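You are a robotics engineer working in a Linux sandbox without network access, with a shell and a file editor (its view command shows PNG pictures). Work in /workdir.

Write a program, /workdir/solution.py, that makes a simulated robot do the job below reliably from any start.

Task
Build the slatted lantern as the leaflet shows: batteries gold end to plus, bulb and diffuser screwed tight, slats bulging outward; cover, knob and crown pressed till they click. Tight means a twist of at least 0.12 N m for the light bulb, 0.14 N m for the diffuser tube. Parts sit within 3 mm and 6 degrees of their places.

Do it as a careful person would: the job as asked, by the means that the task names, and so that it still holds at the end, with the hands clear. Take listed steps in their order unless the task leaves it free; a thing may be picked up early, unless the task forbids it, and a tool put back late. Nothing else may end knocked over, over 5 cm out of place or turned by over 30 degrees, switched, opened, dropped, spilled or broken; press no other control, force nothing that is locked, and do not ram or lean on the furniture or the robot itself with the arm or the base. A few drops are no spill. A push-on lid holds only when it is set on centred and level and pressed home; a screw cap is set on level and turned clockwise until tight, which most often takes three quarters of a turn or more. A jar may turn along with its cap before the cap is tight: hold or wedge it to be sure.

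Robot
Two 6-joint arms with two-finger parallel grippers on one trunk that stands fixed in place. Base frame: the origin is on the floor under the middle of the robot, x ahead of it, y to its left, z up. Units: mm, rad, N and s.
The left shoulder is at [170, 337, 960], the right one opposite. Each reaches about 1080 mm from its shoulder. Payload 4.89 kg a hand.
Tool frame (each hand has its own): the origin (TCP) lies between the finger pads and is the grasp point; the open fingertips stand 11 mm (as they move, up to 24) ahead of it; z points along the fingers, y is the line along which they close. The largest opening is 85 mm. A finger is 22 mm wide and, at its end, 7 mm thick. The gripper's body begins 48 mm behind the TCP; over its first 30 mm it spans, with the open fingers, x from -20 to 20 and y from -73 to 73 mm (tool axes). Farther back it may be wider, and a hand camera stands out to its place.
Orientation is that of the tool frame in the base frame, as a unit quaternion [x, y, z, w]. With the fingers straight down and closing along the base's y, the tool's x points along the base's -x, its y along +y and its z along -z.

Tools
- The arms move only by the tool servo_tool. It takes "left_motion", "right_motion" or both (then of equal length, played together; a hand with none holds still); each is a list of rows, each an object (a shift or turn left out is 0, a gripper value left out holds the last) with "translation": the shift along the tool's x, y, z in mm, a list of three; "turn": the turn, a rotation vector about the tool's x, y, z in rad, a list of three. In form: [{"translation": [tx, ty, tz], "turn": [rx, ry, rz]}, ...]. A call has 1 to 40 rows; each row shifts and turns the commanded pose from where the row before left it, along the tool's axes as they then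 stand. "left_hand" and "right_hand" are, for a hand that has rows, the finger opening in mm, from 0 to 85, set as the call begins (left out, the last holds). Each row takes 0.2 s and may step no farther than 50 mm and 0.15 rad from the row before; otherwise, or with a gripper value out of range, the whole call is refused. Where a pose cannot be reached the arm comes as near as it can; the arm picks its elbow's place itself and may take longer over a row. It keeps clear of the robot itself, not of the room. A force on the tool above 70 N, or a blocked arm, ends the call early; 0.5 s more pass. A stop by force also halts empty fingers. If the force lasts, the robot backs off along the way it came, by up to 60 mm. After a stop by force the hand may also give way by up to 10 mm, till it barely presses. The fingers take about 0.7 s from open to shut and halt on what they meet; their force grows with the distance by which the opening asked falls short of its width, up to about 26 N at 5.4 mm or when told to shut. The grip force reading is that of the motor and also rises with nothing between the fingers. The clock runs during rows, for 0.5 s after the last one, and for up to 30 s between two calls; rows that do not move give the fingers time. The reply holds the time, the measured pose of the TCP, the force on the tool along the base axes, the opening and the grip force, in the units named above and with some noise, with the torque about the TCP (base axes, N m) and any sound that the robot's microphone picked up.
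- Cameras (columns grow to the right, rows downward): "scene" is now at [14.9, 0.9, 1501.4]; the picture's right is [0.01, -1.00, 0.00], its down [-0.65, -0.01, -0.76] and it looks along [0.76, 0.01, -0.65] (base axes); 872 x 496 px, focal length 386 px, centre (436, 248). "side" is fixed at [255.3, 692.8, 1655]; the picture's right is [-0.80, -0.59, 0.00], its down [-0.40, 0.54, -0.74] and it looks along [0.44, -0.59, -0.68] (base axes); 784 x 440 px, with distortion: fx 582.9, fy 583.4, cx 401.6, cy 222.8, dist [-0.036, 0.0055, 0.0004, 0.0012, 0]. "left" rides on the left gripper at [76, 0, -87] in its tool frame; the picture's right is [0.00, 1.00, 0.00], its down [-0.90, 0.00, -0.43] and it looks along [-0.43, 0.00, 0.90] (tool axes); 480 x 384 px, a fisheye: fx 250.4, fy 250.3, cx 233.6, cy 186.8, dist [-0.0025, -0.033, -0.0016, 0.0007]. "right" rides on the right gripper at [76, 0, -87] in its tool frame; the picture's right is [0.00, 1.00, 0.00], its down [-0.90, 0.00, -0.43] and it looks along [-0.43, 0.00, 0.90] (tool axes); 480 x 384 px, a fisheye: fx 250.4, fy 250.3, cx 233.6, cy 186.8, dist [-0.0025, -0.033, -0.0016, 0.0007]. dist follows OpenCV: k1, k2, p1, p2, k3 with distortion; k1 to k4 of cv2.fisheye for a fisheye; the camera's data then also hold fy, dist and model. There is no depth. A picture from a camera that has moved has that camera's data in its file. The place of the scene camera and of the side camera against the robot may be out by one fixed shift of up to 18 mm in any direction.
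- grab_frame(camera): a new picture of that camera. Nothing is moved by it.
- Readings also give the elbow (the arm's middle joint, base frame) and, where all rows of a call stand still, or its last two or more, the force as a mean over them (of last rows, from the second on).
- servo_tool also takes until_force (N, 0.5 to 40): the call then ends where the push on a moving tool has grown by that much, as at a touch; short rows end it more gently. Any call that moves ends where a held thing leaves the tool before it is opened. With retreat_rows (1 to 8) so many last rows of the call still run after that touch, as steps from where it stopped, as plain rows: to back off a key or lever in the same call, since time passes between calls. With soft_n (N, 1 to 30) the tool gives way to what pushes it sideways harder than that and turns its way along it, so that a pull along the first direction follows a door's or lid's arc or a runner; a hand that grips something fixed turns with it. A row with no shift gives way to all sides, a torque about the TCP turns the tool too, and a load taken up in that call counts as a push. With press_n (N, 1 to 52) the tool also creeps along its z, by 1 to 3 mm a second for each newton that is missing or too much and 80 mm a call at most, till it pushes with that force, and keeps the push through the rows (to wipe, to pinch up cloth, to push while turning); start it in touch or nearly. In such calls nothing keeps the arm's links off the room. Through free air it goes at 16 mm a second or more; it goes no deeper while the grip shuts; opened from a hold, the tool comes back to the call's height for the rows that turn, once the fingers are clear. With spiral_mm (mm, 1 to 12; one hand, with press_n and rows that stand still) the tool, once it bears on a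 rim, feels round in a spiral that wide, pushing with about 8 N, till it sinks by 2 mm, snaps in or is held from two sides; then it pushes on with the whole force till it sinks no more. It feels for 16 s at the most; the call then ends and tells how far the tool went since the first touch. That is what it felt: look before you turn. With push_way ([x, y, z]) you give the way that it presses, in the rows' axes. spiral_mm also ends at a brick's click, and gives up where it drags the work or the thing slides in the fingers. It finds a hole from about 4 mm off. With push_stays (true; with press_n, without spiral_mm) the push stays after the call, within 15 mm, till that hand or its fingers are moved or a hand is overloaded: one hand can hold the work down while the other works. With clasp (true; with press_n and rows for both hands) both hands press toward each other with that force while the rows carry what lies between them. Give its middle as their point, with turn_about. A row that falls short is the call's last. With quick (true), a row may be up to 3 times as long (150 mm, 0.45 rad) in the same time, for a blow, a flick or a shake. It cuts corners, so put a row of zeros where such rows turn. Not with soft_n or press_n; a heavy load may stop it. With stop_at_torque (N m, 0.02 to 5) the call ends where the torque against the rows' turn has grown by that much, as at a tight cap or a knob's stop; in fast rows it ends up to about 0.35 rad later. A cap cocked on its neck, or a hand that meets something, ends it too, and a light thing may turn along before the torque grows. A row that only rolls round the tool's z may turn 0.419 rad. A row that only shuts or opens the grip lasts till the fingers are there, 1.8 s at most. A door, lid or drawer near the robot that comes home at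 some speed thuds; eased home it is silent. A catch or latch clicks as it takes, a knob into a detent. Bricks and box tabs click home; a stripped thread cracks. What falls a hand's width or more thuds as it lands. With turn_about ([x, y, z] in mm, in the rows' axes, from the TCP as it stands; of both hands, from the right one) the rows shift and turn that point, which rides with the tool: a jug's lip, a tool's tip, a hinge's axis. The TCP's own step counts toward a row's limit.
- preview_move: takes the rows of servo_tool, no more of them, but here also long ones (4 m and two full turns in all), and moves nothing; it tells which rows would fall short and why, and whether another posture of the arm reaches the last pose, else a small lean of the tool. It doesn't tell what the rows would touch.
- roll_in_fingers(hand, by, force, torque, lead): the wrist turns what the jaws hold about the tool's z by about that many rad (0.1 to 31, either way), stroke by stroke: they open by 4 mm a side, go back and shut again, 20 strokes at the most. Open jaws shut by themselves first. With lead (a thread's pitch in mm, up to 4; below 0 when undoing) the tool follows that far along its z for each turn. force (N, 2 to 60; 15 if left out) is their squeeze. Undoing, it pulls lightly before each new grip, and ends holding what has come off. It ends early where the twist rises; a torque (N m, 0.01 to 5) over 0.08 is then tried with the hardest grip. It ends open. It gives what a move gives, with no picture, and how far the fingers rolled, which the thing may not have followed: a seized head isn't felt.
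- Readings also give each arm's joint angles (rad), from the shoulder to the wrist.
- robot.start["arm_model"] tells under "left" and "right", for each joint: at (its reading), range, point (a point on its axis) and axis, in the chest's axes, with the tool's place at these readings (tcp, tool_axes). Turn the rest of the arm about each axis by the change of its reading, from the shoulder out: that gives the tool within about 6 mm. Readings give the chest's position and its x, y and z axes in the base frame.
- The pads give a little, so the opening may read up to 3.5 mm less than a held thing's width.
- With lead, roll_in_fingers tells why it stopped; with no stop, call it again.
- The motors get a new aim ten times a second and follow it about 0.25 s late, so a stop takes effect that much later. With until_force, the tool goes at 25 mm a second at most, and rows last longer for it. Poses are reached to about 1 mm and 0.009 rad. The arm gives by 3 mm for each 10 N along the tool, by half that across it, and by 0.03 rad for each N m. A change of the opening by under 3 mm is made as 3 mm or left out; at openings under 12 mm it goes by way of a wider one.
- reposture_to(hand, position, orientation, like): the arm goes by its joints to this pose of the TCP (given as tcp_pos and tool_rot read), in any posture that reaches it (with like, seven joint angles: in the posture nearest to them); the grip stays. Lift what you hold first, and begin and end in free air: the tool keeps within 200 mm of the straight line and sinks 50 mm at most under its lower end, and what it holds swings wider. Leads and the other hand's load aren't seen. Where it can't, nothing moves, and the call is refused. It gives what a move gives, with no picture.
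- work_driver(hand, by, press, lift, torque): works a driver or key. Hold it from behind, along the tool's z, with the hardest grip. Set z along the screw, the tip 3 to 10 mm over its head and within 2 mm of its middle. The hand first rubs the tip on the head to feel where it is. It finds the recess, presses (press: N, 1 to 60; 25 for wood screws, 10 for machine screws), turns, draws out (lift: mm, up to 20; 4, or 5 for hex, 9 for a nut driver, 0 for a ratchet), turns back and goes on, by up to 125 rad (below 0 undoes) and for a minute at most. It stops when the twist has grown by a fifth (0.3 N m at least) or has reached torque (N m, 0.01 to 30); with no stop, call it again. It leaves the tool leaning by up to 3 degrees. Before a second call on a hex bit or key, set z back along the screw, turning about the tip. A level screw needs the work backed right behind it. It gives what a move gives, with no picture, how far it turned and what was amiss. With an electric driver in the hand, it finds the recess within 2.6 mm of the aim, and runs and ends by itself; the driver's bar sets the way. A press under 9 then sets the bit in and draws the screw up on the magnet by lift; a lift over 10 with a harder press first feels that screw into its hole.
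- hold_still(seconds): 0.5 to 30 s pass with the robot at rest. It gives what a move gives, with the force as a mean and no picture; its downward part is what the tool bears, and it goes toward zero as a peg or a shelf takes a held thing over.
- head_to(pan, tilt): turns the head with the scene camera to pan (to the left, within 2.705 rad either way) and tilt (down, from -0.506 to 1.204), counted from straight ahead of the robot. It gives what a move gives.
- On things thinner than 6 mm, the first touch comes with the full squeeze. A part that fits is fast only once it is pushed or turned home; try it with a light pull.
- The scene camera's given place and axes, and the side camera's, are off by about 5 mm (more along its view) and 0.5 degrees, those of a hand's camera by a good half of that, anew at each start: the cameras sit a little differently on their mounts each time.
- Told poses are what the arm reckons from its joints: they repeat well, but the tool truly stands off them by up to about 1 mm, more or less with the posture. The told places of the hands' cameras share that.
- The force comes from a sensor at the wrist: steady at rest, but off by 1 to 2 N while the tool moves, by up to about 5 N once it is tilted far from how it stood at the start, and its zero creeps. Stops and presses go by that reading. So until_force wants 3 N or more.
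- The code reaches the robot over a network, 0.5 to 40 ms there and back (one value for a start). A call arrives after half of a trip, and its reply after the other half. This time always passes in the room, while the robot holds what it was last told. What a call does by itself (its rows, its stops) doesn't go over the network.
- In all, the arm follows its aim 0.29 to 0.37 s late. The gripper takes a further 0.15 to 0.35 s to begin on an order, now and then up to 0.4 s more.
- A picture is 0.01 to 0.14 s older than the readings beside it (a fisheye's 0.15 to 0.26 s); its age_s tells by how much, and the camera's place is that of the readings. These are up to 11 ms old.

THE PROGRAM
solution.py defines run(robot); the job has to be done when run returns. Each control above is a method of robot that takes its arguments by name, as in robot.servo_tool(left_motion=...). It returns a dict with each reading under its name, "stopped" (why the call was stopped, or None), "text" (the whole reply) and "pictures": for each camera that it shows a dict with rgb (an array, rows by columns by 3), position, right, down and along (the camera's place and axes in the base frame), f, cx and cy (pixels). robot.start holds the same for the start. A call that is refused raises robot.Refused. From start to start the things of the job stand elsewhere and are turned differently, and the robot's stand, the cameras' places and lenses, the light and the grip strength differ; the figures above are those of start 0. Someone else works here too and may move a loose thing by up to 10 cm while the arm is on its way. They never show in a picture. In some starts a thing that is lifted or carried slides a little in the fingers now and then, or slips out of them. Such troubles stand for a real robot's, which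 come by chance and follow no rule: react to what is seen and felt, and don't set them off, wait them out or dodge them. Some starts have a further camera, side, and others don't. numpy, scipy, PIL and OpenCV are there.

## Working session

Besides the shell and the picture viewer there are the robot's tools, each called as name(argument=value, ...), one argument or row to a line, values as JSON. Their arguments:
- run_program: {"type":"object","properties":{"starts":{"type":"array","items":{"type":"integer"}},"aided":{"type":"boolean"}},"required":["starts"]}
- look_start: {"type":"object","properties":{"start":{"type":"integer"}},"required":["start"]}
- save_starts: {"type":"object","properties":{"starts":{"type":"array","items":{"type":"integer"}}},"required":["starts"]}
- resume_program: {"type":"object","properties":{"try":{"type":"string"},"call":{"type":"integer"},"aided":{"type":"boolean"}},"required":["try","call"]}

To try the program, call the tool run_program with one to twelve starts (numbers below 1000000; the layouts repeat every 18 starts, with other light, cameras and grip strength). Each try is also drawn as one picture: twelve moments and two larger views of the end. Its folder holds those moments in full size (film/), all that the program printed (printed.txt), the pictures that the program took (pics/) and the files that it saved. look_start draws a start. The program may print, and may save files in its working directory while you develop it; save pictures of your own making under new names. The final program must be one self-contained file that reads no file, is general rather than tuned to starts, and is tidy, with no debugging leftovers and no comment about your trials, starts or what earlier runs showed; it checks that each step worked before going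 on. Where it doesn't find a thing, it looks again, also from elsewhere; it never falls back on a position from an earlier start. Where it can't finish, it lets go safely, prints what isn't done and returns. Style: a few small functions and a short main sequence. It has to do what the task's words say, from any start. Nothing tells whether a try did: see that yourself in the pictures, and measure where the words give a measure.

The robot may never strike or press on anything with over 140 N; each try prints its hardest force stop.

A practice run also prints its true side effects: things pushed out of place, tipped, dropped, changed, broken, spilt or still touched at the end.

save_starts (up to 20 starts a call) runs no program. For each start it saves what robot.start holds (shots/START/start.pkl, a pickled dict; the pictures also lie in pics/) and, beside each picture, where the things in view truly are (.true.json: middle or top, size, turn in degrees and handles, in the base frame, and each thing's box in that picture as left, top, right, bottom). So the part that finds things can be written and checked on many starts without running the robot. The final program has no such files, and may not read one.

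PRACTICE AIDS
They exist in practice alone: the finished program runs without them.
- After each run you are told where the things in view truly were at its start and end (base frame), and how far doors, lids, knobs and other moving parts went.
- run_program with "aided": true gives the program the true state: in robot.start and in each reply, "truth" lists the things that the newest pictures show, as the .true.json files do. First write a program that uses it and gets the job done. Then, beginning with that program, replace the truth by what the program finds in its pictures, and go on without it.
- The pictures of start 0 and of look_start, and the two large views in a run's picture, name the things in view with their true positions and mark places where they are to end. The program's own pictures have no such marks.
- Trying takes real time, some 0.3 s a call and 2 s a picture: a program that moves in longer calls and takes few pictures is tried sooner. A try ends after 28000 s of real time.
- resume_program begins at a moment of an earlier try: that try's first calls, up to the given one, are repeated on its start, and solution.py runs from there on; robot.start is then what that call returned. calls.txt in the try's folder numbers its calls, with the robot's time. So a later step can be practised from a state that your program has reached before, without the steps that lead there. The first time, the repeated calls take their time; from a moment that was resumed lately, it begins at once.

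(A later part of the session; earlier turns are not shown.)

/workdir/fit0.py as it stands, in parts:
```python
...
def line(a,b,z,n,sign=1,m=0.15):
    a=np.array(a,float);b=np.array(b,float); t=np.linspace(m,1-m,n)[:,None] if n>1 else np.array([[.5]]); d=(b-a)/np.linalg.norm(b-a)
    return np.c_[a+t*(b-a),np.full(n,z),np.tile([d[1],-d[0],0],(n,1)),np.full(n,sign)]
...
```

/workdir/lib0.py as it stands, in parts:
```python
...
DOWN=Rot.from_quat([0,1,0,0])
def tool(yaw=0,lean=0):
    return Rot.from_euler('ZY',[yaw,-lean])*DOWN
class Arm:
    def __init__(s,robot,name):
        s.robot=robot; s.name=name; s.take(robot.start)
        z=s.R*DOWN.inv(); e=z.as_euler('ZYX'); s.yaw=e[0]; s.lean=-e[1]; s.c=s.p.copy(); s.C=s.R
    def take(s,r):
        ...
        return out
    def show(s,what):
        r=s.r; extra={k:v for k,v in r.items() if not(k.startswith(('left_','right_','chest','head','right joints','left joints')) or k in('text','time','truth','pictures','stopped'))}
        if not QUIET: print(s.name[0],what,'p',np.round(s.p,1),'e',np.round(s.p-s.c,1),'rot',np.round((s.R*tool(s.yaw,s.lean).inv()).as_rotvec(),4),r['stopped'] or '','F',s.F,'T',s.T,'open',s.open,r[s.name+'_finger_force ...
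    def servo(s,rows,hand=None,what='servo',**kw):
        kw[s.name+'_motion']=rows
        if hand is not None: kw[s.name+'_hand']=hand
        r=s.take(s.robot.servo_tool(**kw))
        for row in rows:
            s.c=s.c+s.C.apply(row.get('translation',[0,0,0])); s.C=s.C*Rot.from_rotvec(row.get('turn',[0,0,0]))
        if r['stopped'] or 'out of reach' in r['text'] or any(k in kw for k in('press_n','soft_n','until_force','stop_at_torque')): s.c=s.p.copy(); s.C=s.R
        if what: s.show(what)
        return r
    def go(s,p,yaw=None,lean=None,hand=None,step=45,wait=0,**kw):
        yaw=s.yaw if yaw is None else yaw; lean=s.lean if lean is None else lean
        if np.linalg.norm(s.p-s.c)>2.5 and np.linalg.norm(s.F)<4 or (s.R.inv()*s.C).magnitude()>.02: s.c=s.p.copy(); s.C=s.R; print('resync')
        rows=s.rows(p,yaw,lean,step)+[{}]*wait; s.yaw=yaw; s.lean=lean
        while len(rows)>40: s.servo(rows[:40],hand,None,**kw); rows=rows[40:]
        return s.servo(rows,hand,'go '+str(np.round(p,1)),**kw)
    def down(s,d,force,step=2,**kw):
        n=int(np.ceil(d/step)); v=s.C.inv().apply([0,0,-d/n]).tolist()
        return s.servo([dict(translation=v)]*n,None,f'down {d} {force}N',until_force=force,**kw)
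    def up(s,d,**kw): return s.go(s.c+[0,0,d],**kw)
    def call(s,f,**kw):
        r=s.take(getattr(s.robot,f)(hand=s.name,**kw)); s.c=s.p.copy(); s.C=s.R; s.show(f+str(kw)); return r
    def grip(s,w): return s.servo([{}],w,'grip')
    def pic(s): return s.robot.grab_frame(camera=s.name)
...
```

View /workdir/v/a.png

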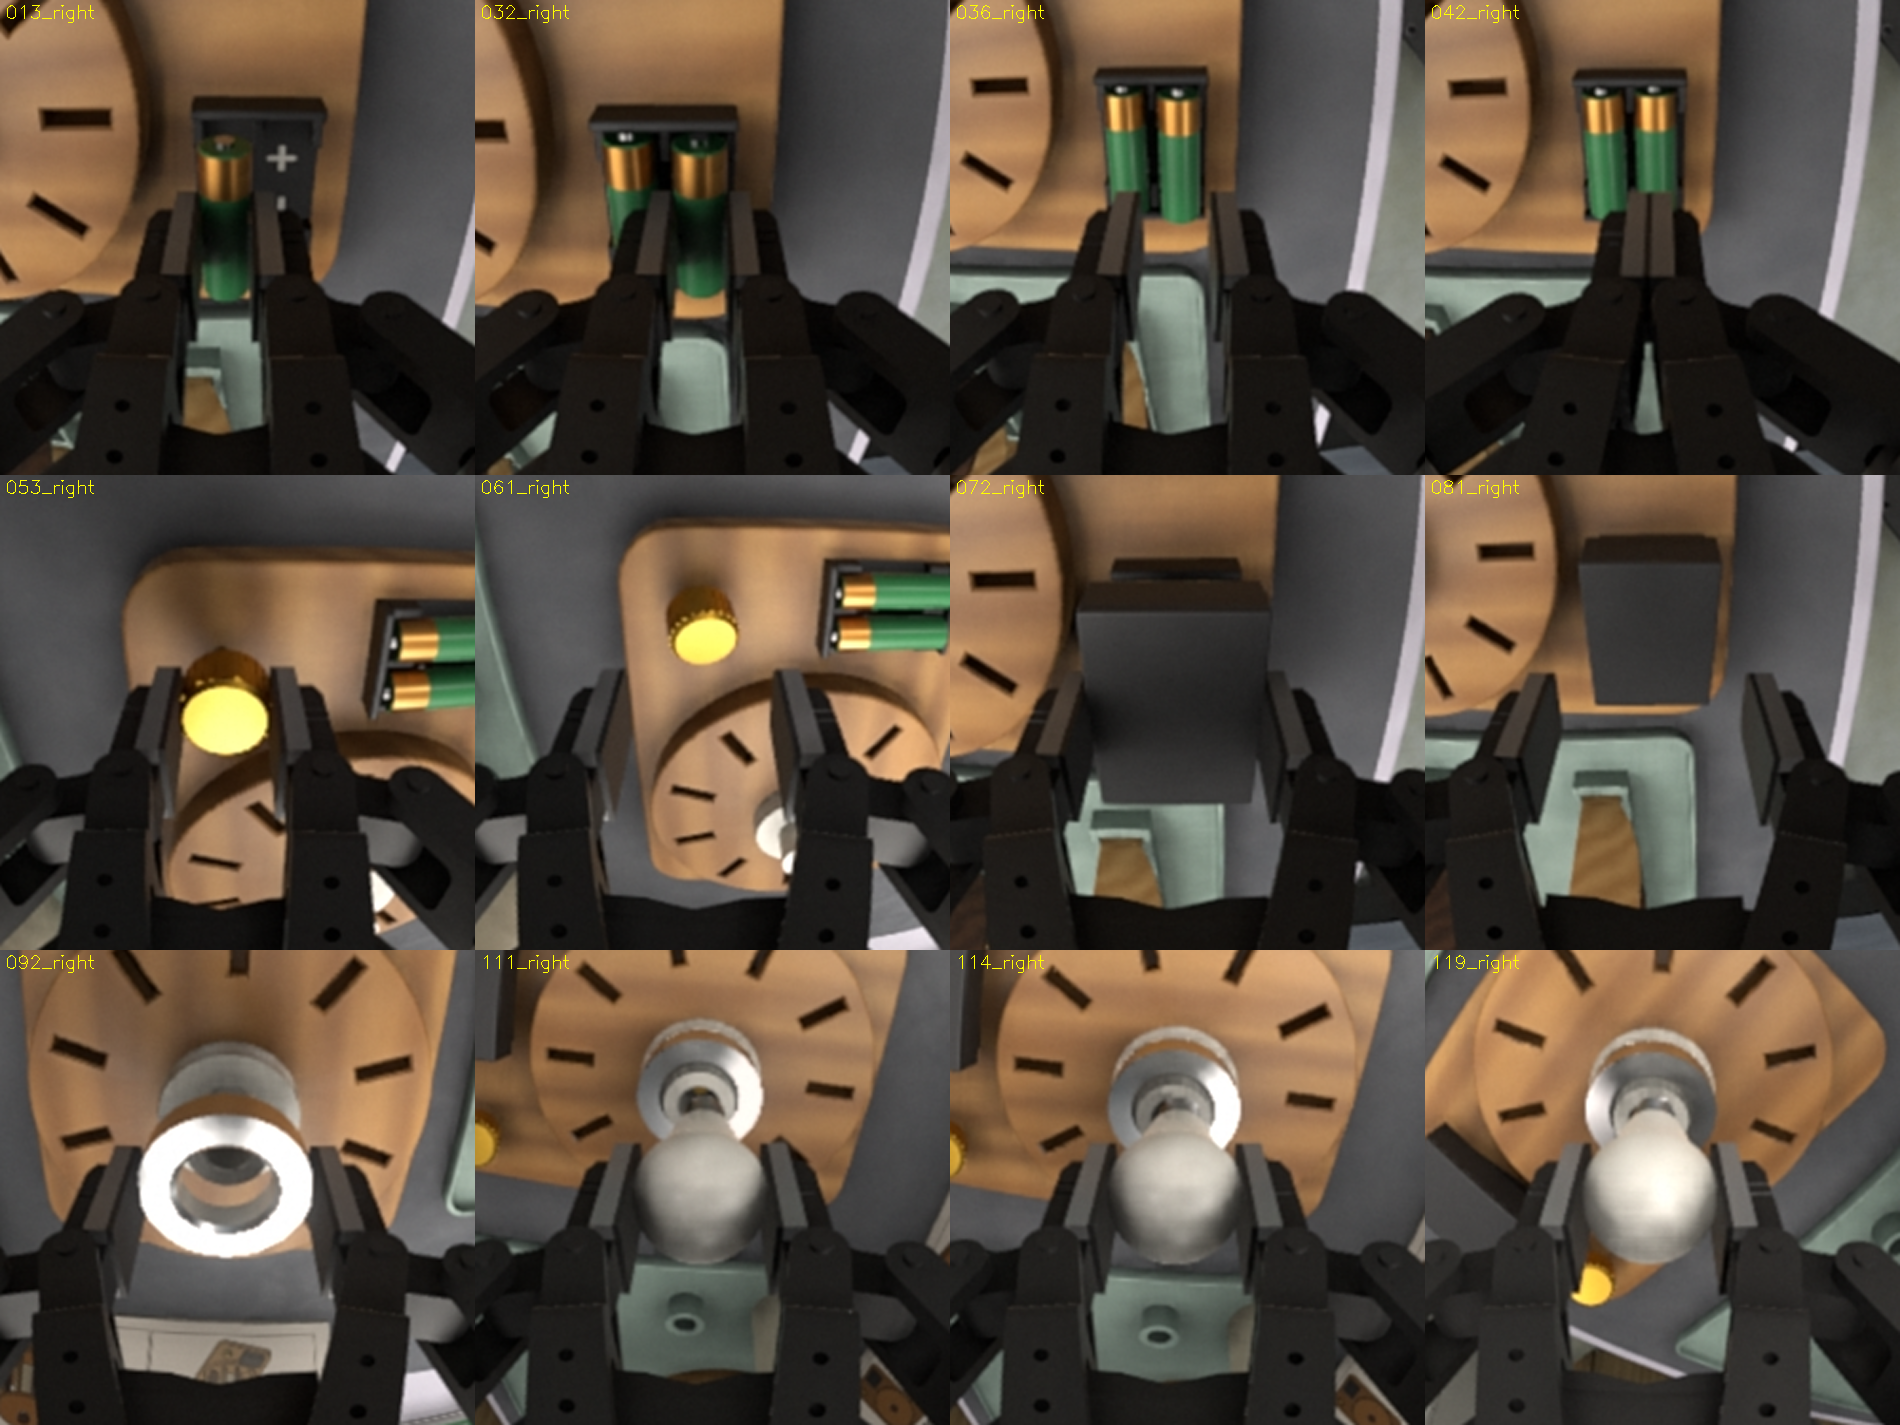

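```bash
cd /workdir
python3 - <<'E'
s=open('lib0.py').read()
s=s.replace("""        if np.linalg.norm(s.p-s.c)>2.5 and np.linalg.norm(s.F)<4 or (s.R.inv()*s.C).magnitude()>.02: s.c=s.p.copy(); s.C=s.R; print('resync')
""","")
s=s.replace("""        return s.servo(rows,hand,'go '+str(np.round(p,1)),**kw)
""","""        return s.servo(rows,hand,what,**kw)
    def to(s,p,yaw=None,lean=None,hand=None,tip=(0,0,0),tol=.35):
        s.go(p,yaw,lean,hand,wait=2)
        for k in range(3):
            T=tool(s.yaw,s.lean); e=s.p+s.R.apply(tip)-p-T.apply(tip); a=(s.C.inv()*s.R).magnitude()
            if np.linalg.norm(e[:2])<tol and abs(e[2])<.7 and a<.007: break
            if a>.007: s.C=s.R; s.c=s.p.copy()
            else: s.c=s.c+e
            s.go(p,wait=2)
        return e
""").replace("wait=0,**kw","wait=0,what=None,**kw")
a=s.index("    def show("); b=s.index("    def servo(")
s=s[:a]+"""    def show(s,what):
        r=s.r; extra={k[:12]:str(v)[:170] for k,v in r.items() if not(k.startswith(('left_','right_','chest','head ','right joints','left joints','stopped')) or k in('text','time','truth','pictures'))}
        print(s.name[0],what,np.round(s.p,1),'rot',np.round((s.R*tool(s.yaw,s.lean).inv()).as_rotvec(),3),(r['stopped'] or '')[:70],'F',s.F,'Tz',s.T[2],'w',s.open,'t',r['time'],extra or '')
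"""+s[b:]
s=s.replace("s.servo([{}],w,'grip')","s.servo([{}],w,None)")
open('lib0.py','w').write(s)
E
cat > exp0.py <<'E'
A=-0.0634+0.008
def B(u,v,z): return np.array([758.9+u*np.cos(A)-v*np.sin(A),-42.85+u*np.sin(A)+v*np.cos(A),z])
def tr(r,names): print('   truth',[(t['name'][-7:],t['centre'],t['yaw'],t['tilt']) for t in r['truth'] if any(n in t['name'] for n in names)])
def pick(R,p,yaw,w,top=850):
    p=np.array(p,float)
    R.go([p[0],p[1],top],yaw,0,hand=w); R.to(p+[0,0,15]); R.to(p); R.grip(0); R.show('picked'); R.up(20,step=8); R.go([p[0],p[1],top])
def scan(R,c,rim,offs,depth=2.0,tip=(0,0,0)):
    c=np.array(c,float); c[2]=rim+2.5; R.to(c,tip=tip); F0=R.F.copy(); out=[]
    for o in offs:
        q=c+[o[0],o[1],0]; R.go(q,wait=1); e=R.p+R.R.apply(tip)-tool(R.yaw,R.lean).apply(tip)-c
        R.go(q-[0,0,2.5+depth],step=1.5,wait=2); f=R.F-F0
        out.append(f"({e[0]:.1f},{e[1]:.1f}) dz{R.p[2]-rim:.1f} F{f[0]:.0f},{f[1]:.0f},{f[2]:.1f}")
        R.go(q,step=2)
    print('  scan',' | '.join(out))
def cross(R,c,rim,r=2,n=7,**k):
    t=np.linspace(-r,r,n); scan(R,c,rim,[(x,0) for x in t],**k); scan(R,c,rim,[(0,x) for x in t],**k)
def spiral(R,f,mm=3): R.servo([{}]*2,None,f'spiral {f}',press_n=f,spiral_mm=mm)
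E
grep -n . runs/006_start1/calls.txt | sed -n '36,46p' | tr '\n' ' '
cat lib0.py exp0.py > solution.py; cat >> solution.py <<'E'
def run(robot):
    R=Arm(robot,'right')
    print('KNOB')
    pick(R,[630.8,-229.7,774],0,42)
    c=B(-108.65,-50.16,850); R.go(c,A); cross(R,c,802)
    c[2]=804; R.to(c); spiral(R,20); R.grip(40); R.up(50,wait=3); tr(R.pic(),['knob','base'])
    print('COVER')
    pick(R,[674.7,-303.7,775],np.radians(38),62)
    c=B(-108.85,28,850); R.go(c,np.pi/2+A); cross(R,c,803)
    c[2]=805; R.to(c); spiral(R,20); R.grip(52); R.up(50,wait=3); tr(R.pic(),['cover','base'])
    print('RING')
    pick(R,[694,-229.7,769.5],0,64)
    c=B(0,0,870); R.go(c,0); cross(R,c,831)
    c[2]=833; R.to(c); spiral(R,8); R.grip(60); R.up(50,wait=3); tr(R.pic(),['ring','base'])
    print('BULB')
    R.go([730,-200,920])
    pick(R,[761,-229.7,803],0,50,920)
    c=B(0,0,920); R.go(c,2.6); cross(R,c,861.5)
    c[2]=864; R.to(c); spiral(R,6); R.pic()
    for k in range(5):
        R.servo([dict(turn=[0,0,.25])]*4,None,'turn',press_n=6,stop_at_torque=.15)
    R.pic()
E
```

```text
36:36 52.4 s servo_tool 37:37 53.9 s servo_tool 38:38 56.0 s servo_tool 39:39 57.3 s servo_tool 40:40 58.3 s servo_tool 41:41 59.8 s servo_tool 42:42 61.3 s servo_tool 43:43 61.3 s grab_frame 44:44 63.0 s servo_tool 45:45 64.4 s servo_tool 46:46 66.4 s servo_tool 
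```

resume_program(
  try="006_start1",
  call=34,
  aided=true,
)

```text
start 1: the program ran to its end; ended at 428 s after 266 calls; force stops 0; side effects: sl bulb is still touched; picture: runs/007_start1/film.png
truly, at the start (base frame, mm): lantern base middle [730.0, -42.0, 773.0], turned -94.0 degrees; pale slat middle [779.0, 277.0, 816.0], turned 180.0 degrees; dark slat middle [779.0, 147.0, 816.0], turned -180.0 degrees; pale slat middle [779.0, 235.0, 816.0], turned -180.0 degrees; dark slat middle [779.0, 103.0, 816.0], turned -180.0 degrees; pale slat middle [779.0, 191.0, 816.0], turned -180.0 degrees; dark slat middle [679.0, 277.0, 816.0], turned 180.0 degrees; pale slat middle [679.0, 189.0, 816.0], turned 180.0 degrees; dark slat middle [679.0, 235.0, 816.0], turned -180.0 degrees; pale slat middle [679.0, 103.0, 816.0], turned -180.0 degrees; dark slat middle [679.0, 145.0, 816.0], turned 180.0 degrees; reflector ring middle [693.0, -230.0, 750.0], turned -90.0 degrees; lantern battery middle [679.0, -414.0, 751.0], turned -90.0 degrees; lantern battery middle [629.0, -414.0, 751.0], turned -90.0 degrees; battery cover middle [674.0, -304.0, 754.0], turned 38.0 degrees; dimmer knob middle [630.0, -230.0, 752.0], turned -90.0 degrees
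truly, at the end (base frame, mm): lantern base middle [730.0, -44.0, 773.0], turned -93.0 degrees; pale slat middle [779.0, 277.0, 816.0], turned 180.0 degrees; dark slat middle [779.0, 147.0, 816.0], turned -180.0 degrees; pale slat middle [779.0, 235.0, 816.0], turned -180.0 degrees; dark slat middle [779.0, 103.0, 816.0], turned -180.0 degrees; pale slat middle [779.0, 191.0, 816.0], turned -180.0 degrees; dark slat middle [679.0, 277.0, 816.0], turned 180.0 degrees; pale slat middle [679.0, 189.0, 816.0], turned 180.0 degrees; dark slat middle [679.0, 235.0, 816.0], turned -180.0 degrees; pale slat middle [679.0, 103.0, 816.0], turned -180.0 degrees; dark slat middle [679.0, 145.0, 816.0], turned 180.0 degrees; reflector ring middle [758.0, -45.0, 794.0], turned -90.0 degrees; lantern battery middle [660.0, -11.0, 769.0], turned -93.0 degrees; lantern battery middle [642.0, -10.0, 768.0], turned -92.0 degrees; battery cover middle [650.0, -12.0, 770.0], turned 87.0 degrees; dimmer knob middle [646.0, -89.0, 770.0], turned -93.0 degrees
8) dz-0.3 F-1,-1,5.6 | (0.9,0.9) dz-0.4 F-1,0,4.4 | (1.1,1.8) dz-0.2 F-0,0,3.3 | (1.4,2.6) dz-0.2 F-2,-0,3.4
r spiral 20 [650.4 -11.  790.5] rot [ 0.014 -0.003 -0.008] stopped in row 2 (right hand): it sank and bears again, or is held fro F [1.1 0.2 2. ] Tz -0.01 w 45.6 t 234.7 {'the right to': '[-1.5, -2.1, -12.1]', 'heard': 'snap'}
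   truth [('rn base', [730.0, -44.0, 773.0], -93.0, 0), ('y cover', [650.0, -11.0, 770.0], 87.0, 0)]
RING
r picked [ 694.3 -229.7  769.3] rot [0. 0. 0.]  F [-0.2  0.5  0.4] Tz 0.0 w 46.8 t 250.3 
  scan (-1.7,0.9) dz0.4 F-1,-0,3.7 | (-1.9,0.9) dz0.6 F-0,0,3.6 | (0.1,0.6) dz0.2 F-2,0,4.1 | (-0.3,0.8) dz0.3 F-1,1,3.6 | (1.1,0.8) dz0.4 F-1,0,3.7 | (1.2,0.8) dz0.3 F-1,-0,4.5 | (2.0,0.9) dz0.3 F-1,1,3.9
  scan (0.2,-2.0) dz-1.6 F0,-1,0.3 | (0.1,-2.0) dz-1.7 F-1,-1,0.7 | (0.2,-0.9) dz-0.7 F-0,-2,2.5 | (0.2,0.1) dz0.4 F-1,-1,4.4 | (0.1,-0.1) dz0.3 F-1,-1,3.9 | (0.3,1.1) dz0.2 F-1,-0,4.0 | (0.2,2.1) dz0.4 F-1,-1,4.8
r spiral 8 [759.3 -44.3 813.5] rot [ 0.002 -0.002  0.002] stopped in row 2 (right hand): it sank and bears again, or is held fro F [0.  0.2 1.6] Tz 0.02 w 46.8 t 327.9 {'the right to': '[-0.3, -1.5, -17.9]'}
   truth [('rn base', [730.0, -44.0, 773.0], -93.0, 0), ('or ring', [758.0, -45.0, 794.0], -90.0, 0)]
BULB
r picked [ 760.9 -229.6  803. ] rot [ 0.004 -0.004  0.   ]  F [-0.1 -0.2  0.8] Tz 0.0 w 34.4 t 338.9 
  scan (-1.7,-0.6) dz-0.6 F0,0,2.5 | (-2.0,0.4) dz-0.3 F-0,-0,2.6 | (-0.9,0.6) dz-0.3 F-0,0,3.1 | (0.2,0.5) dz-0.3 F-1,-0,2.9 | (0.1,0.4) dz-0.2 F-0,0,2.5 | (1.1,-0.8) dz-0.3 F-1,0,3.9 | (1.1,-0.4) dz-0.2 F1,0,3.0
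  scan (-0.3,-2.4) dz-0.9 F-1,-0,2.9 | (-0.4,-1.2) dz-0.6 F-1,-0,3.3 | (0.1,-1.4) dz-0.3 F0,0,3.4 | (0.1,-0.2) dz-0.6 F0,-0,4.0 | (0.2,0.6) dz-0.4 F-0,-0,4.2 | (0.2,1.0) dz-0.2 F-0,-0,4.5 | (0.3,1.9) dz-0.5 F-0,0,4.0
r spiral 6 [757.5 -44.5 853.6] rot [-0.011  0.005  0.003] stopped in row 2 (right hand): it sank and bears again, or is held fro F [-0.7 -0.1  1.1] Tz 0.01 w 34.4 t 420.4 {'the right to': '[-1.6, -1.6, -7.3]'}
r turn [757.8 -44.2 853.3] rot [-0.015  0.002 -0.995]  F [-1.1 -0.3  4.4] Tz 0.05 w 34.4 t 421.9 
r turn [758.7 -44.5 852.7] rot [-0.01   0.008 -1.995]  F [ 2.7 -0.6  3.8] Tz 0.04 w 34.4 t 423.4 
r turn [758.6 -45.4 852.4] rot [-0.005 -0.005 -2.997]  F [ 0.8 -1.1  4.9] Tz 0.04 w 34.4 t 424.9 
r turn [758.1 -45.8 852. ] rot [-0.004  0.014  2.287]  F [-0.7 -3.   5.6] Tz 0.04 w 34.4 t 426.4 
r turn [757.5 -45.2 851.3] rot [-0.002  0.016  1.284]  F [-2.3 -3.2  5.7] Tz 0.02 w 34.4 t 427.9
```

```bash
cd /workdir; d=$(ls -d runs/*|tail -1); echo $d; sed -E 's/ +/ /g' $d/printed.txt | cut -c1-420
```

```text
runs/007_start1
KNOB
r picked [ 631.2 -230.1 774.5] rot [ 0.002 -0.004 -0.004] F [0.1 0.4 0. ] Tz 0.01 w 24.8 t 63.2 
 scan (-1.9,0.4) dz0.3 F1,-1,6.2 | (-2.0,0.2) dz-0.4 F1,-0,3.5 | (-0.9,-0.3) dz-1.8 F1,-0,0.0 | (-0.7,-0.1) dz-1.7 F0,0,-0.4 | (0.7,-0.2) dz-0.3 F-1,-1,2.8 | (1.5,-0.1) dz0.2 F-2,-1,3.9 | (2.2,-0.3) dz0.6 F-0,-0,4.3
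 scan (0.2,-2.3) dz0.5 F-1,-1,4.0 | (0.2,-1.1) dz-0.5 F-1,1,2.6 | (-0.2,-1.1) dz-2.1 F-0,0,0.2 | (-0.2,-0.3) dz-1.4 F0,0,1.1 | (-0.0,0.8) dz-0.3 F-1,-1,3.1 | (-0.0,1.9) dz0.6 F-2,-1,6.0 | (0.1,1.9) dz0.7 F-1,-1,4.7
r spiral 20 [646.5 -90.1 792.3] rot [ 0.008 -0.004 0.001] stopped in row 2 (right hand): it sank and bears again, or is held fro F [0.2 0.2 1.3] Tz -0.01 w 24.8 t 138.2 {'the right to': '[-1.1, -3.2, 0.1]'}
 truth [('rn base', [728.0, -44.0, 773.0], -93.0, 0), ('er knob', [645.0, -90.0, 770.0], -93.0, 0)]
COVER
r picked [ 674.9 -303.8 774.9] rot [-0.001 0.002 0.001] F [0. 0.8 0.4] Tz 0.0 w 46.0 t 151.5 
 scan (-1.8,-0.3) dz-0.3 F-0,0,4.0 | (-2.0,-0.4) dz-0.3 F1,0,3.1 | (-1.1,-0.3) dz-0.4 F0,1,3.7 | (0.1,-0.5) dz0.0 F-0,1,3.1 | (0.2,-0.3) dz-0.3 F1,-0,3.1 | (1.2,-0.4) dz-0.2 F-0,1,3.5 | (2.4,-0.6) dz-0.3 F0,0,3.4
 scan (0.7,-1.3) dz-0.3 F-1,0,3.4 | (0.7,-1.4) dz-0.3 F-0,1,3.6 | (0.8,-0.3) dz-0.3 F-1,0,2.9 | (0.8,0.8) dz-0.3 F-1,-1,5.6 | (0.9,0.9) dz-0.4 F-1,0,4.4 | (1.1,1.8) dz-0.2 F-0,0,3.3 | (1.4,2.6) dz-0.2 F-2,-0,3.4
r spiral 20 [650.4 -11. 790.5] rot [ 0.014 -0.003 -0.008] stopped in row 2 (right hand): it sank and bears again, or is held fro F [1.1 0.2 2. ] Tz -0.01 w 45.6 t 234.7 {'the right to': '[-1.5, -2.1, -12.1]', 'heard': 'snap'}
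 truth [('rn base', [730.0, -44.0, 773.0], -93.0, 0), ('y cover', [650.0, -11.0, 770.0], 87.0, 0)]
RING
r picked [ 694.3 -229.7 769.3] rot [0. 0. 0.] F [-0.2 0.5 0.4] Tz 0.0 w 46.8 t 250.3 
 scan (-1.7,0.9) dz0.4 F-1,-0,3.7 | (-1.9,0.9) dz0.6 F-0,0,3.6 | (0.1,0.6) dz0.2 F-2,0,4.1 | (-0.3,0.8) dz0.3 F-1,1,3.6 | (1.1,0.8) dz0.4 F-1,0,3.7 | (1.2,0.8) dz0.3 F-1,-0,4.5 | (2.0,0.9) dz0.3 F-1,1,3.9
 scan (0.2,-2.0) dz-1.6 F0,-1,0.3 | (0.1,-2.0) dz-1.7 F-1,-1,0.7 | (0.2,-0.9) dz-0.7 F-0,-2,2.5 | (0.2,0.1) dz0.4 F-1,-1,4.4 | (0.1,-0.1) dz0.3 F-1,-1,3.9 | (0.3,1.1) dz0.2 F-1,-0,4.0 | (0.2,2.1) dz0.4 F-1,-1,4.8
r spiral 8 [759.3 -44.3 813.5] rot [ 0.002 -0.002 0.002] stopped in row 2 (right hand): it sank and bears again, or is held fro F [0. 0.2 1.6] Tz 0.02 w 46.8 t 327.9 {'the right to': '[-0.3, -1.5, -17.9]'}
 truth [('rn base', [730.0, -44.0, 773.0], -93.0, 0), ('or ring', [758.0, -45.0, 794.0], -90.0, 0)]
BULB
r picked [ 760.9 -229.6 803. ] rot [ 0.004 -0.004 0. ] F [-0.1 -0.2 0.8] Tz 0.0 w 34.4 t 338.9 
 scan (-1.7,-0.6) dz-0.6 F0,0,2.5 | (-2.0,0.4) dz-0.3 F-0,-0,2.6 | (-0.9,0.6) dz-0.3 F-0,0,3.1 | (0.2,0.5) dz-0.3 F-1,-0,2.9 | (0.1,0.4) dz-0.2 F-0,0,2.5 | (1.1,-0.8) dz-0.3 F-1,0,3.9 | (1.1,-0.4) dz-0.2 F1,0,3.0
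 scan (-0.3,-2.4) dz-0.9 F-1,-0,2.9 | (-0.4,-1.2) dz-0.6 F-1,-0,3.3 | (0.1,-1.4) dz-0.3 F0,0,3.4 | (0.1,-0.2) dz-0.6 F0,-0,4.0 | (0.2,0.6) dz-0.4 F-0,-0,4.2 | (0.2,1.0) dz-0.2 F-0,-0,4.5 | (0.3,1.9) dz-0.5 F-0,0,4.0
r spiral 6 [757.5 -44.5 853.6] rot [-0.011 0.005 0.003] stopped in row 2 (right hand): it sank and bears again, or is held fro F [-0.7 -0.1 1.1] Tz 0.01 w 34.4 t 420.4 {'the right to': '[-1.6, -1.6, -7.3]'}
r turn [757.8 -44.2 853.3] rot [-0.015 0.002 -0.995] F [-1.1 -0.3 4.4] Tz 0.05 w 34.4 t 421.9 
r turn [758.7 -44.5 852.7] rot [-0.01 0.008 -1.995] F [ 2.7 -0.6 3.8] Tz 0.04 w 34.4 t 423.4 
r turn [758.6 -45.4 852.4] rot [-0.005 -0.005 -2.997] F [ 0.8 -1.1 4.9] Tz 0.04 w 34.4 t 424.9 
r turn [758.1 -45.8 852. ] rot [-0.004 0.014 2.287] F [-0.7 -3. 5.6] Tz 0.04 w 34.4 t 426.4 
r turn [757.5 -45.2 851.3] rot [-0.002 0.016 1.284] F [-2.3 -3.2 5.7] Tz 0.02 w 34.4 t 427.9 
```

```bash
cd /workdir
tail -3 runs/007_start1/calls.txt
cat lib0.py exp0.py > solution.py; cat >> solution.py <<'E'
def run(robot):
    R=Arm(robot,'right')
    R.call('roll_in_fingers',by=14,force=20,torque=.16,lead=2.8); R.pic()
    R.yaw=(R.R*DOWN.inv()).as_euler('ZYX')[0]; R.lean=0
    R.grip(0); R.show('regrip')
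    for k in range(2):
        R.servo([dict(turn=[0,0,.03])]*10+[{}]*2,None,'turn',stop_at_torque=.25)
    R.grip(50); R.up(70)
    print(R.r['right_joint angles'])
    R.yaw=(R.R*DOWN.inv()).as_euler('ZYX')[0]
    R.go([646.9,-88,920],0,hand=0); R.to([646.9,-88,808]); R.down(14,25,1); R.up(30,wait=3); tr(R.pic(),['knob','base'])
    print('TUBE')
    R.go([700,-200,950])
    pick(R,[835.7,-234.6,858],0,85,1000)
    c=np.array([758.9,-44,1000]); R.go(c,2.6); c[2]=912; R.to(c); R.pic()
    R.down(20,3,1); z=R.p[2]; R.pic()
    cross(R,c,z,n=5)
    c[2]=z+2; R.to(c); R.down(20,3,1); R.pic()
E
```

```text
298 426.4 s servo_tool
299 427.9 s servo_tool
300 427.9 s grab_frame
```

resume_program(
  try="007_start1",
  call=289,
  aided=true,
)

```text
start 1: the program crashed; ended at 442 s after 7 calls; force stops 0; side effects: none; picture: runs/008_start1/film.png
truly, at the start (base frame, mm): lantern base middle [730.0, -42.0, 773.0], turned -94.0 degrees; pale slat middle [779.0, 277.0, 816.0], turned 180.0 degrees; dark slat middle [779.0, 147.0, 816.0], turned -180.0 degrees; pale slat middle [779.0, 235.0, 816.0], turned -180.0 degrees; dark slat middle [779.0, 103.0, 816.0], turned -180.0 degrees; pale slat middle [779.0, 191.0, 816.0], turned -180.0 degrees; dark slat middle [679.0, 277.0, 816.0], turned 180.0 degrees; pale slat middle [679.0, 189.0, 816.0], turned 180.0 degrees; dark slat middle [679.0, 235.0, 816.0], turned -180.0 degrees; pale slat middle [679.0, 103.0, 816.0], turned -180.0 degrees; dark slat middle [679.0, 145.0, 816.0], turned 180.0 degrees; reflector ring middle [693.0, -230.0, 750.0], turned -90.0 degrees; lantern battery middle [679.0, -414.0, 751.0], turned -90.0 degrees; lantern battery middle [629.0, -414.0, 751.0],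 turned -90.0 degrees; battery cover middle [674.0, -304.0, 754.0], turned 38.0 degrees; dimmer knob middle [630.0, -230.0, 752.0], turned -90.0 degrees
truly, at the end (base frame, mm): lantern base middle [730.0, -44.0, 773.0], turned -93.0 degrees; pale slat middle [779.0, 277.0, 816.0], turned 180.0 degrees; dark slat middle [779.0, 147.0, 816.0], turned -180.0 degrees; pale slat middle [779.0, 235.0, 816.0], turned -180.0 degrees; dark slat middle [779.0, 103.0, 816.0], turned -180.0 degrees; pale slat middle [779.0, 191.0, 816.0], turned -180.0 degrees; dark slat middle [679.0, 277.0, 816.0], turned 180.0 degrees; pale slat middle [679.0, 189.0, 816.0], turned 180.0 degrees; dark slat middle [679.0, 235.0, 816.0], turned -180.0 degrees; pale slat middle [679.0, 103.0, 816.0], turned -180.0 degrees; dark slat middle [679.0, 145.0, 816.0], turned 180.0 degrees; reflector ring middle [758.0, -45.0, 794.0], turned -90.0 degrees; lantern battery middle [660.0, -11.0, 769.0], turned -93.0 degrees; lantern battery middle [642.0, -10.0, 768.0], turned -92.0 degrees; battery cover middle [650.0, -11.0, 770.0], turned 87.0 degrees; dimmer knob middle [646.0, -89.0, 770.0], turned -93.0 degrees
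r roll_in_fingers{'by': 14, 'force': 20, 'torque': 0.16, 'lead': 2.8} [759.4 -41.2 858.7] rot [-1.000e-03 -3.000e-03 -1.745e+00] the grip shut on nothing F [ 0.3  0.3 -0.2] Tz 0.0 w 0.0 t 433.7 {'fingers roll': '4.887', 'strokes': '2'}
r regrip [759.4 -41.2 858.7] rot [-0.001 -0.003 -0.   ]  F [0.2 0.3 0. ] Tz 0.01 w 0.0 t 434.6 
r turn [759.4 -41.2 858.6] rot [ 0.001 -0.002 -0.301]  F [0.  0.6 0.1] Tz 0.02 w 0.0 t 437.7 
r turn [759.3 -41.1 858.5] rot [ 0.001 -0.002 -0.596]  F [ 0.1  0.  -0.1] Tz 0.0 w 0.0 t 440.8 
Traceback (most recent call last):
  File "solution.py", line 84, in run
    R.grip(50); R.up(70)
                ~~~~^^^^
  File "solution.py", line 51, in up
    def up(s,d,**kw): return s.go(s.c+[0,0,d],**kw)
                             ~~~~^^^^^^^^^^^^^^^^^^
  File "solution.py", line 38, in go
    return s.servo(rows,hand,what,**kw)
           ~~~~~~~^^^^^^^^^^^^^^^^^^^^^
  File "solution.py", line 28, in servo
    r=s.take(s.robot.servo_tool(**kw))
             ~~~~~~~~~~~~~~~~~~^^^^^^
Refused: row 1 steps farther than a row can; nothing moved
```

```bash
cd /workdir; python3 - <<'E'
s=open('lib0.py').read()
s=s.replace("z=s.R*DOWN.inv(); e=z.as_euler('ZYX'); s.yaw=e[0]; s.lean=-e[1]; s.c=s.p.copy(); s.C=s.R","""s.sync()
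    def sync(s):
        e=(s.R*DOWN.inv()).as_euler('ZYX'); q=s.r[s.name+'_joint angles']; y=(q[0]-q[6])*(1 if s.name=='right' else -1)
        s.yaw=e[0]+2*np.pi*round((y-e[0])/2/np.pi); s.lean=-e[1]*(abs(e[1])>.03); s.c=s.p.copy(); s.C=s.R""")
s=s.replace("s.c=s.p.copy(); s.C=s.R; s.show(f","s.sync(); s.show(f")
s=s.replace("        if what: s.show(what)","        if 'stop_at_torque' in kw: s.sync()\n        if what: s.show(what)")
open('lib0.py','w').write(s)
s=open('solution.py').read(); r=s[s.index('def run(robot)'):]
r=r.replace("    R.yaw=(R.R*DOWN.inv()).as_euler('ZYX')[0]; R.lean=0\n","").replace("    R.yaw=(R.R*DOWN.inv()).as_euler('ZYX')[0]\n","")
open('solution.py','w').write(open('lib0.py').read()+open('exp0.py').read()+r)
E
```

```text
(no output)
```

resume_program(
  try="007_start1",
  call=300,
  aided=true,
)

```text
start 1: the program ran to its end; ended at 598 s after 70 calls; force stops 0; side effects: sl diffuser is still touched; picture: runs/009_start1/film.png
truly, at the start (base frame, mm): lantern base middle [730.0, -42.0, 773.0], turned -94.0 degrees; pale slat middle [779.0, 277.0, 816.0], turned 180.0 degrees; dark slat middle [779.0, 147.0, 816.0], turned -180.0 degrees; pale slat middle [779.0, 235.0, 816.0], turned -180.0 degrees; dark slat middle [779.0, 103.0, 816.0], turned -180.0 degrees; pale slat middle [779.0, 191.0, 816.0], turned -180.0 degrees; dark slat middle [679.0, 277.0, 816.0], turned 180.0 degrees; pale slat middle [679.0, 189.0, 816.0], turned 180.0 degrees; dark slat middle [679.0, 235.0, 816.0], turned -180.0 degrees; pale slat middle [679.0, 103.0, 816.0], turned -180.0 degrees; dark slat middle [679.0, 145.0, 816.0], turned 180.0 degrees; reflector ring middle [693.0, -230.0, 750.0], turned -90.0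 degrees; lantern battery middle [679.0, -414.0, 751.0], turned -90.0 degrees; lantern battery middle [629.0, -414.0, 751.0], turned -90.0 degrees; battery cover middle [674.0, -304.0, 754.0], turned 38.0 degrees; dimmer knob middle [630.0, -230.0, 752.0], turned -90.0 degrees
truly, at the end (base frame, mm): lantern base middle [731.0, -43.0, 773.0], turned -93.0 degrees; pale slat middle [779.0, 277.0, 816.0], turned 180.0 degrees; dark slat middle [779.0, 147.0, 816.0], turned -180.0 degrees; pale slat middle [779.0, 235.0, 816.0], turned -180.0 degrees; dark slat middle [779.0, 103.0, 816.0], turned -180.0 degrees; pale slat middle [779.0, 191.0, 816.0], turned -180.0 degrees; dark slat middle [679.0, 277.0, 816.0], turned 180.0 degrees; pale slat middle [679.0, 189.0, 816.0], turned 180.0 degrees; dark slat middle [679.0, 235.0, 816.0], turned -180.0 degrees; pale slat middle [679.0, 103.0, 816.0], turned -180.0 degrees; dark slat middle [679.0, 145.0, 816.0], turned 180.0 degrees; reflector ring middle [759.0, -43.0, 794.0], turned -92.0 degrees; battery cover middle [651.0, -11.0, 770.0], turned 87.0 degrees; dimmer knob middle [648.0, -89.0, 769.0], turned -93.0 degrees; light bulb middle [759.0, -44.0, 823.0], turned 61.0 degrees; diffuser tube middle [759.0, -44.0, 846.0], turned 59.0 degrees
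r roll_in_fingers{'by': 14, 'force': 20, 'torque': 0.16, 'lead': 2.8} [758.2 -45.2 847.1] rot [-0.002 -0.001  0.   ] the twist at the wrist rose to the torque asked for F [0.2 0.6 0. ] Tz 0.0 w 50.8 t 500.8 {'fingers roll': '13.212', 'strokes': '7'}
r regrip [758.2 -45.2 847.3] rot [-0.003 -0.003  0.   ]  F [0.  0.4 0.1] Tz 0.0 w 34.4 t 502.9 
r turn [758.2 -45.2 847.2] rot [-0.002 -0.     0.   ] stopped in row 8 (right hand): the torque grew by the amount asked; th F [0.8 0.7 0.3] Tz -0.21 w 34.9 t 505.7 
r turn [758.2 -45.1 847.2] rot [-0.002 -0.     0.   ] stopped in row 3 (right hand): the torque grew by the amount asked; th F [ 0.4  0.4 -0.4] Tz -0.22 w 34.9 t 506.7 
[0.323, 0.789, 0.0, 1.04, 1.831, 1.573, -0.099]
r down 14 25N [646.9 -87.7 801.9] rot [ 0.002 -0.002  0.004]  F [-5.2 -1.9 18.6] Tz -0.02 w 0.0 t 517.4 {'heard': 'snap'}
   truth [('rn base', [730.0, -44.0, 773.0], -93.0, 0), ('er knob', [647.0, -90.0, 769.0], -93.0, 0)]
TUBE
r picked [ 835.7 -234.1  858.2] rot [ 0.004  0.002 -0.004]  F [ 0.   0.3 -0.4] Tz 0.0 w 56.1 t 532.3 
r down 20 3N [758.6 -44.7 899.7] rot [-0.001  0.004  0.003] stopped in row 15 (right hand): the force on the tool changed by as mu F [ 0.  -0.5 -1.1] Tz 0.0 w 56.1 t 544.3 
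  scan (-2.2,-0.1) dz-3.1 F3,1,-1.6 | (-0.9,0.8) dz-1.7 F0,0,0.5 | (0.0,0.5) dz-1.4 F-1,0,0.3 | (0.8,0.6) dz-2.2 F-0,0,-0.1 | (1.5,0.8) dz-2.4 F-1,-0,0.2
  scan (0.0,-1.9) dz-1.9 F0,2,-0.7 | (0.1,-1.4) dz-2.1 F-1,1,-0.6 | (0.4,0.2) dz-1.6 F-1,0,-0.4 | (0.4,1.0) dz-2.3 F-1,-1,-0.5 | (0.2,2.2) dz2.7 F-2,0,7.7
r down 20 3N [758.5 -43.6 896.5] rot [-0.    -0.    -0.003] stopped in row 7 (right hand): the force on the tool changed by as muc F [ 0.4  0.  -1.5] Tz 0.0 w 56.1 t 598.0
```

```bash
cd /workdir; d=$(ls -d runs/*|tail -1); echo $d; sed -E 's/ +/ /g' $d/printed.txt | cut -c1-420 | head -12; tail -1 $d/calls.txt
```

```text
runs/009_start1
r roll_in_fingers{'by': 14, 'force': 20, 'torque': 0.16, 'lead': 2.8} [758.2 -45.2 847.1] rot [-0.002 -0.001 0. ] the twist at the wrist rose to the torque asked for F [0.2 0.6 0. ] Tz 0.0 w 50.8 t 500.8 {'fingers roll': '13.212', 'strokes': '7'}
r regrip [758.2 -45.2 847.3] rot [-0.003 -0.003 0. ] F [0. 0.4 0.1] Tz 0.0 w 34.4 t 502.9 
r turn [758.2 -45.2 847.2] rot [-0.002 -0. 0. ] stopped in row 8 (right hand): the torque grew by the amount asked; th F [0.8 0.7 0.3] Tz -0.21 w 34.9 t 505.7 
r turn [758.2 -45.1 847.2] rot [-0.002 -0. 0. ] stopped in row 3 (right hand): the torque grew by the amount asked; th F [ 0.4 0.4 -0.4] Tz -0.22 w 34.9 t 506.7 
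[0.323, 0.789, 0.0, 1.04, 1.831, 1.573, -0.099]
r down 14 25N [646.9 -87.7 801.9] rot [ 0.002 -0.002 0.004] F [-5.2 -1.9 18.6] Tz -0.02 w 0.0 t 517.4 {'heard': 'snap'}
 truth [('rn base', [730.0, -44.0, 773.0], -93.0, 0), ('er knob', [647.0, -90.0, 769.0], -93.0, 0)]
TUBE
r picked [ 835.7 -234.1 858.2] rot [ 0.004 0.002 -0.004] F [ 0. 0.3 -0.4] Tz 0.0 w 56.1 t 532.3 
r down 20 3N [758.6 -44.7 899.7] rot [-0.001 0.004 0.003] stopped in row 15 (right hand): the force on the tool changed by as mu F [ 0. -0.5 -1.1] Tz 0.0 w 56.1 t 544.3 
 scan (-2.2,-0.1) dz-3.1 F3,1,-1.6 | (-0.9,0.8) dz-1.7 F0,0,0.5 | (0.0,0.5) dz-1.4 F-1,0,0.3 | (0.8,0.6) dz-2.2 F-0,0,-0.1 | (1.5,0.8) dz-2.4 F-1,-0,0.2
 scan (0.0,-1.9) dz-1.9 F0,2,-0.7 | (0.1,-1.4) dz-2.1 F-1,1,-0.6 | (0.4,0.2) dz-1.6 F-1,0,-0.4 | (0.4,1.0) dz-2.3 F-1,-1,-0.5 | (0.2,2.2) dz2.7 F-2,0,7.7
370 598.0 s grab_frame
```

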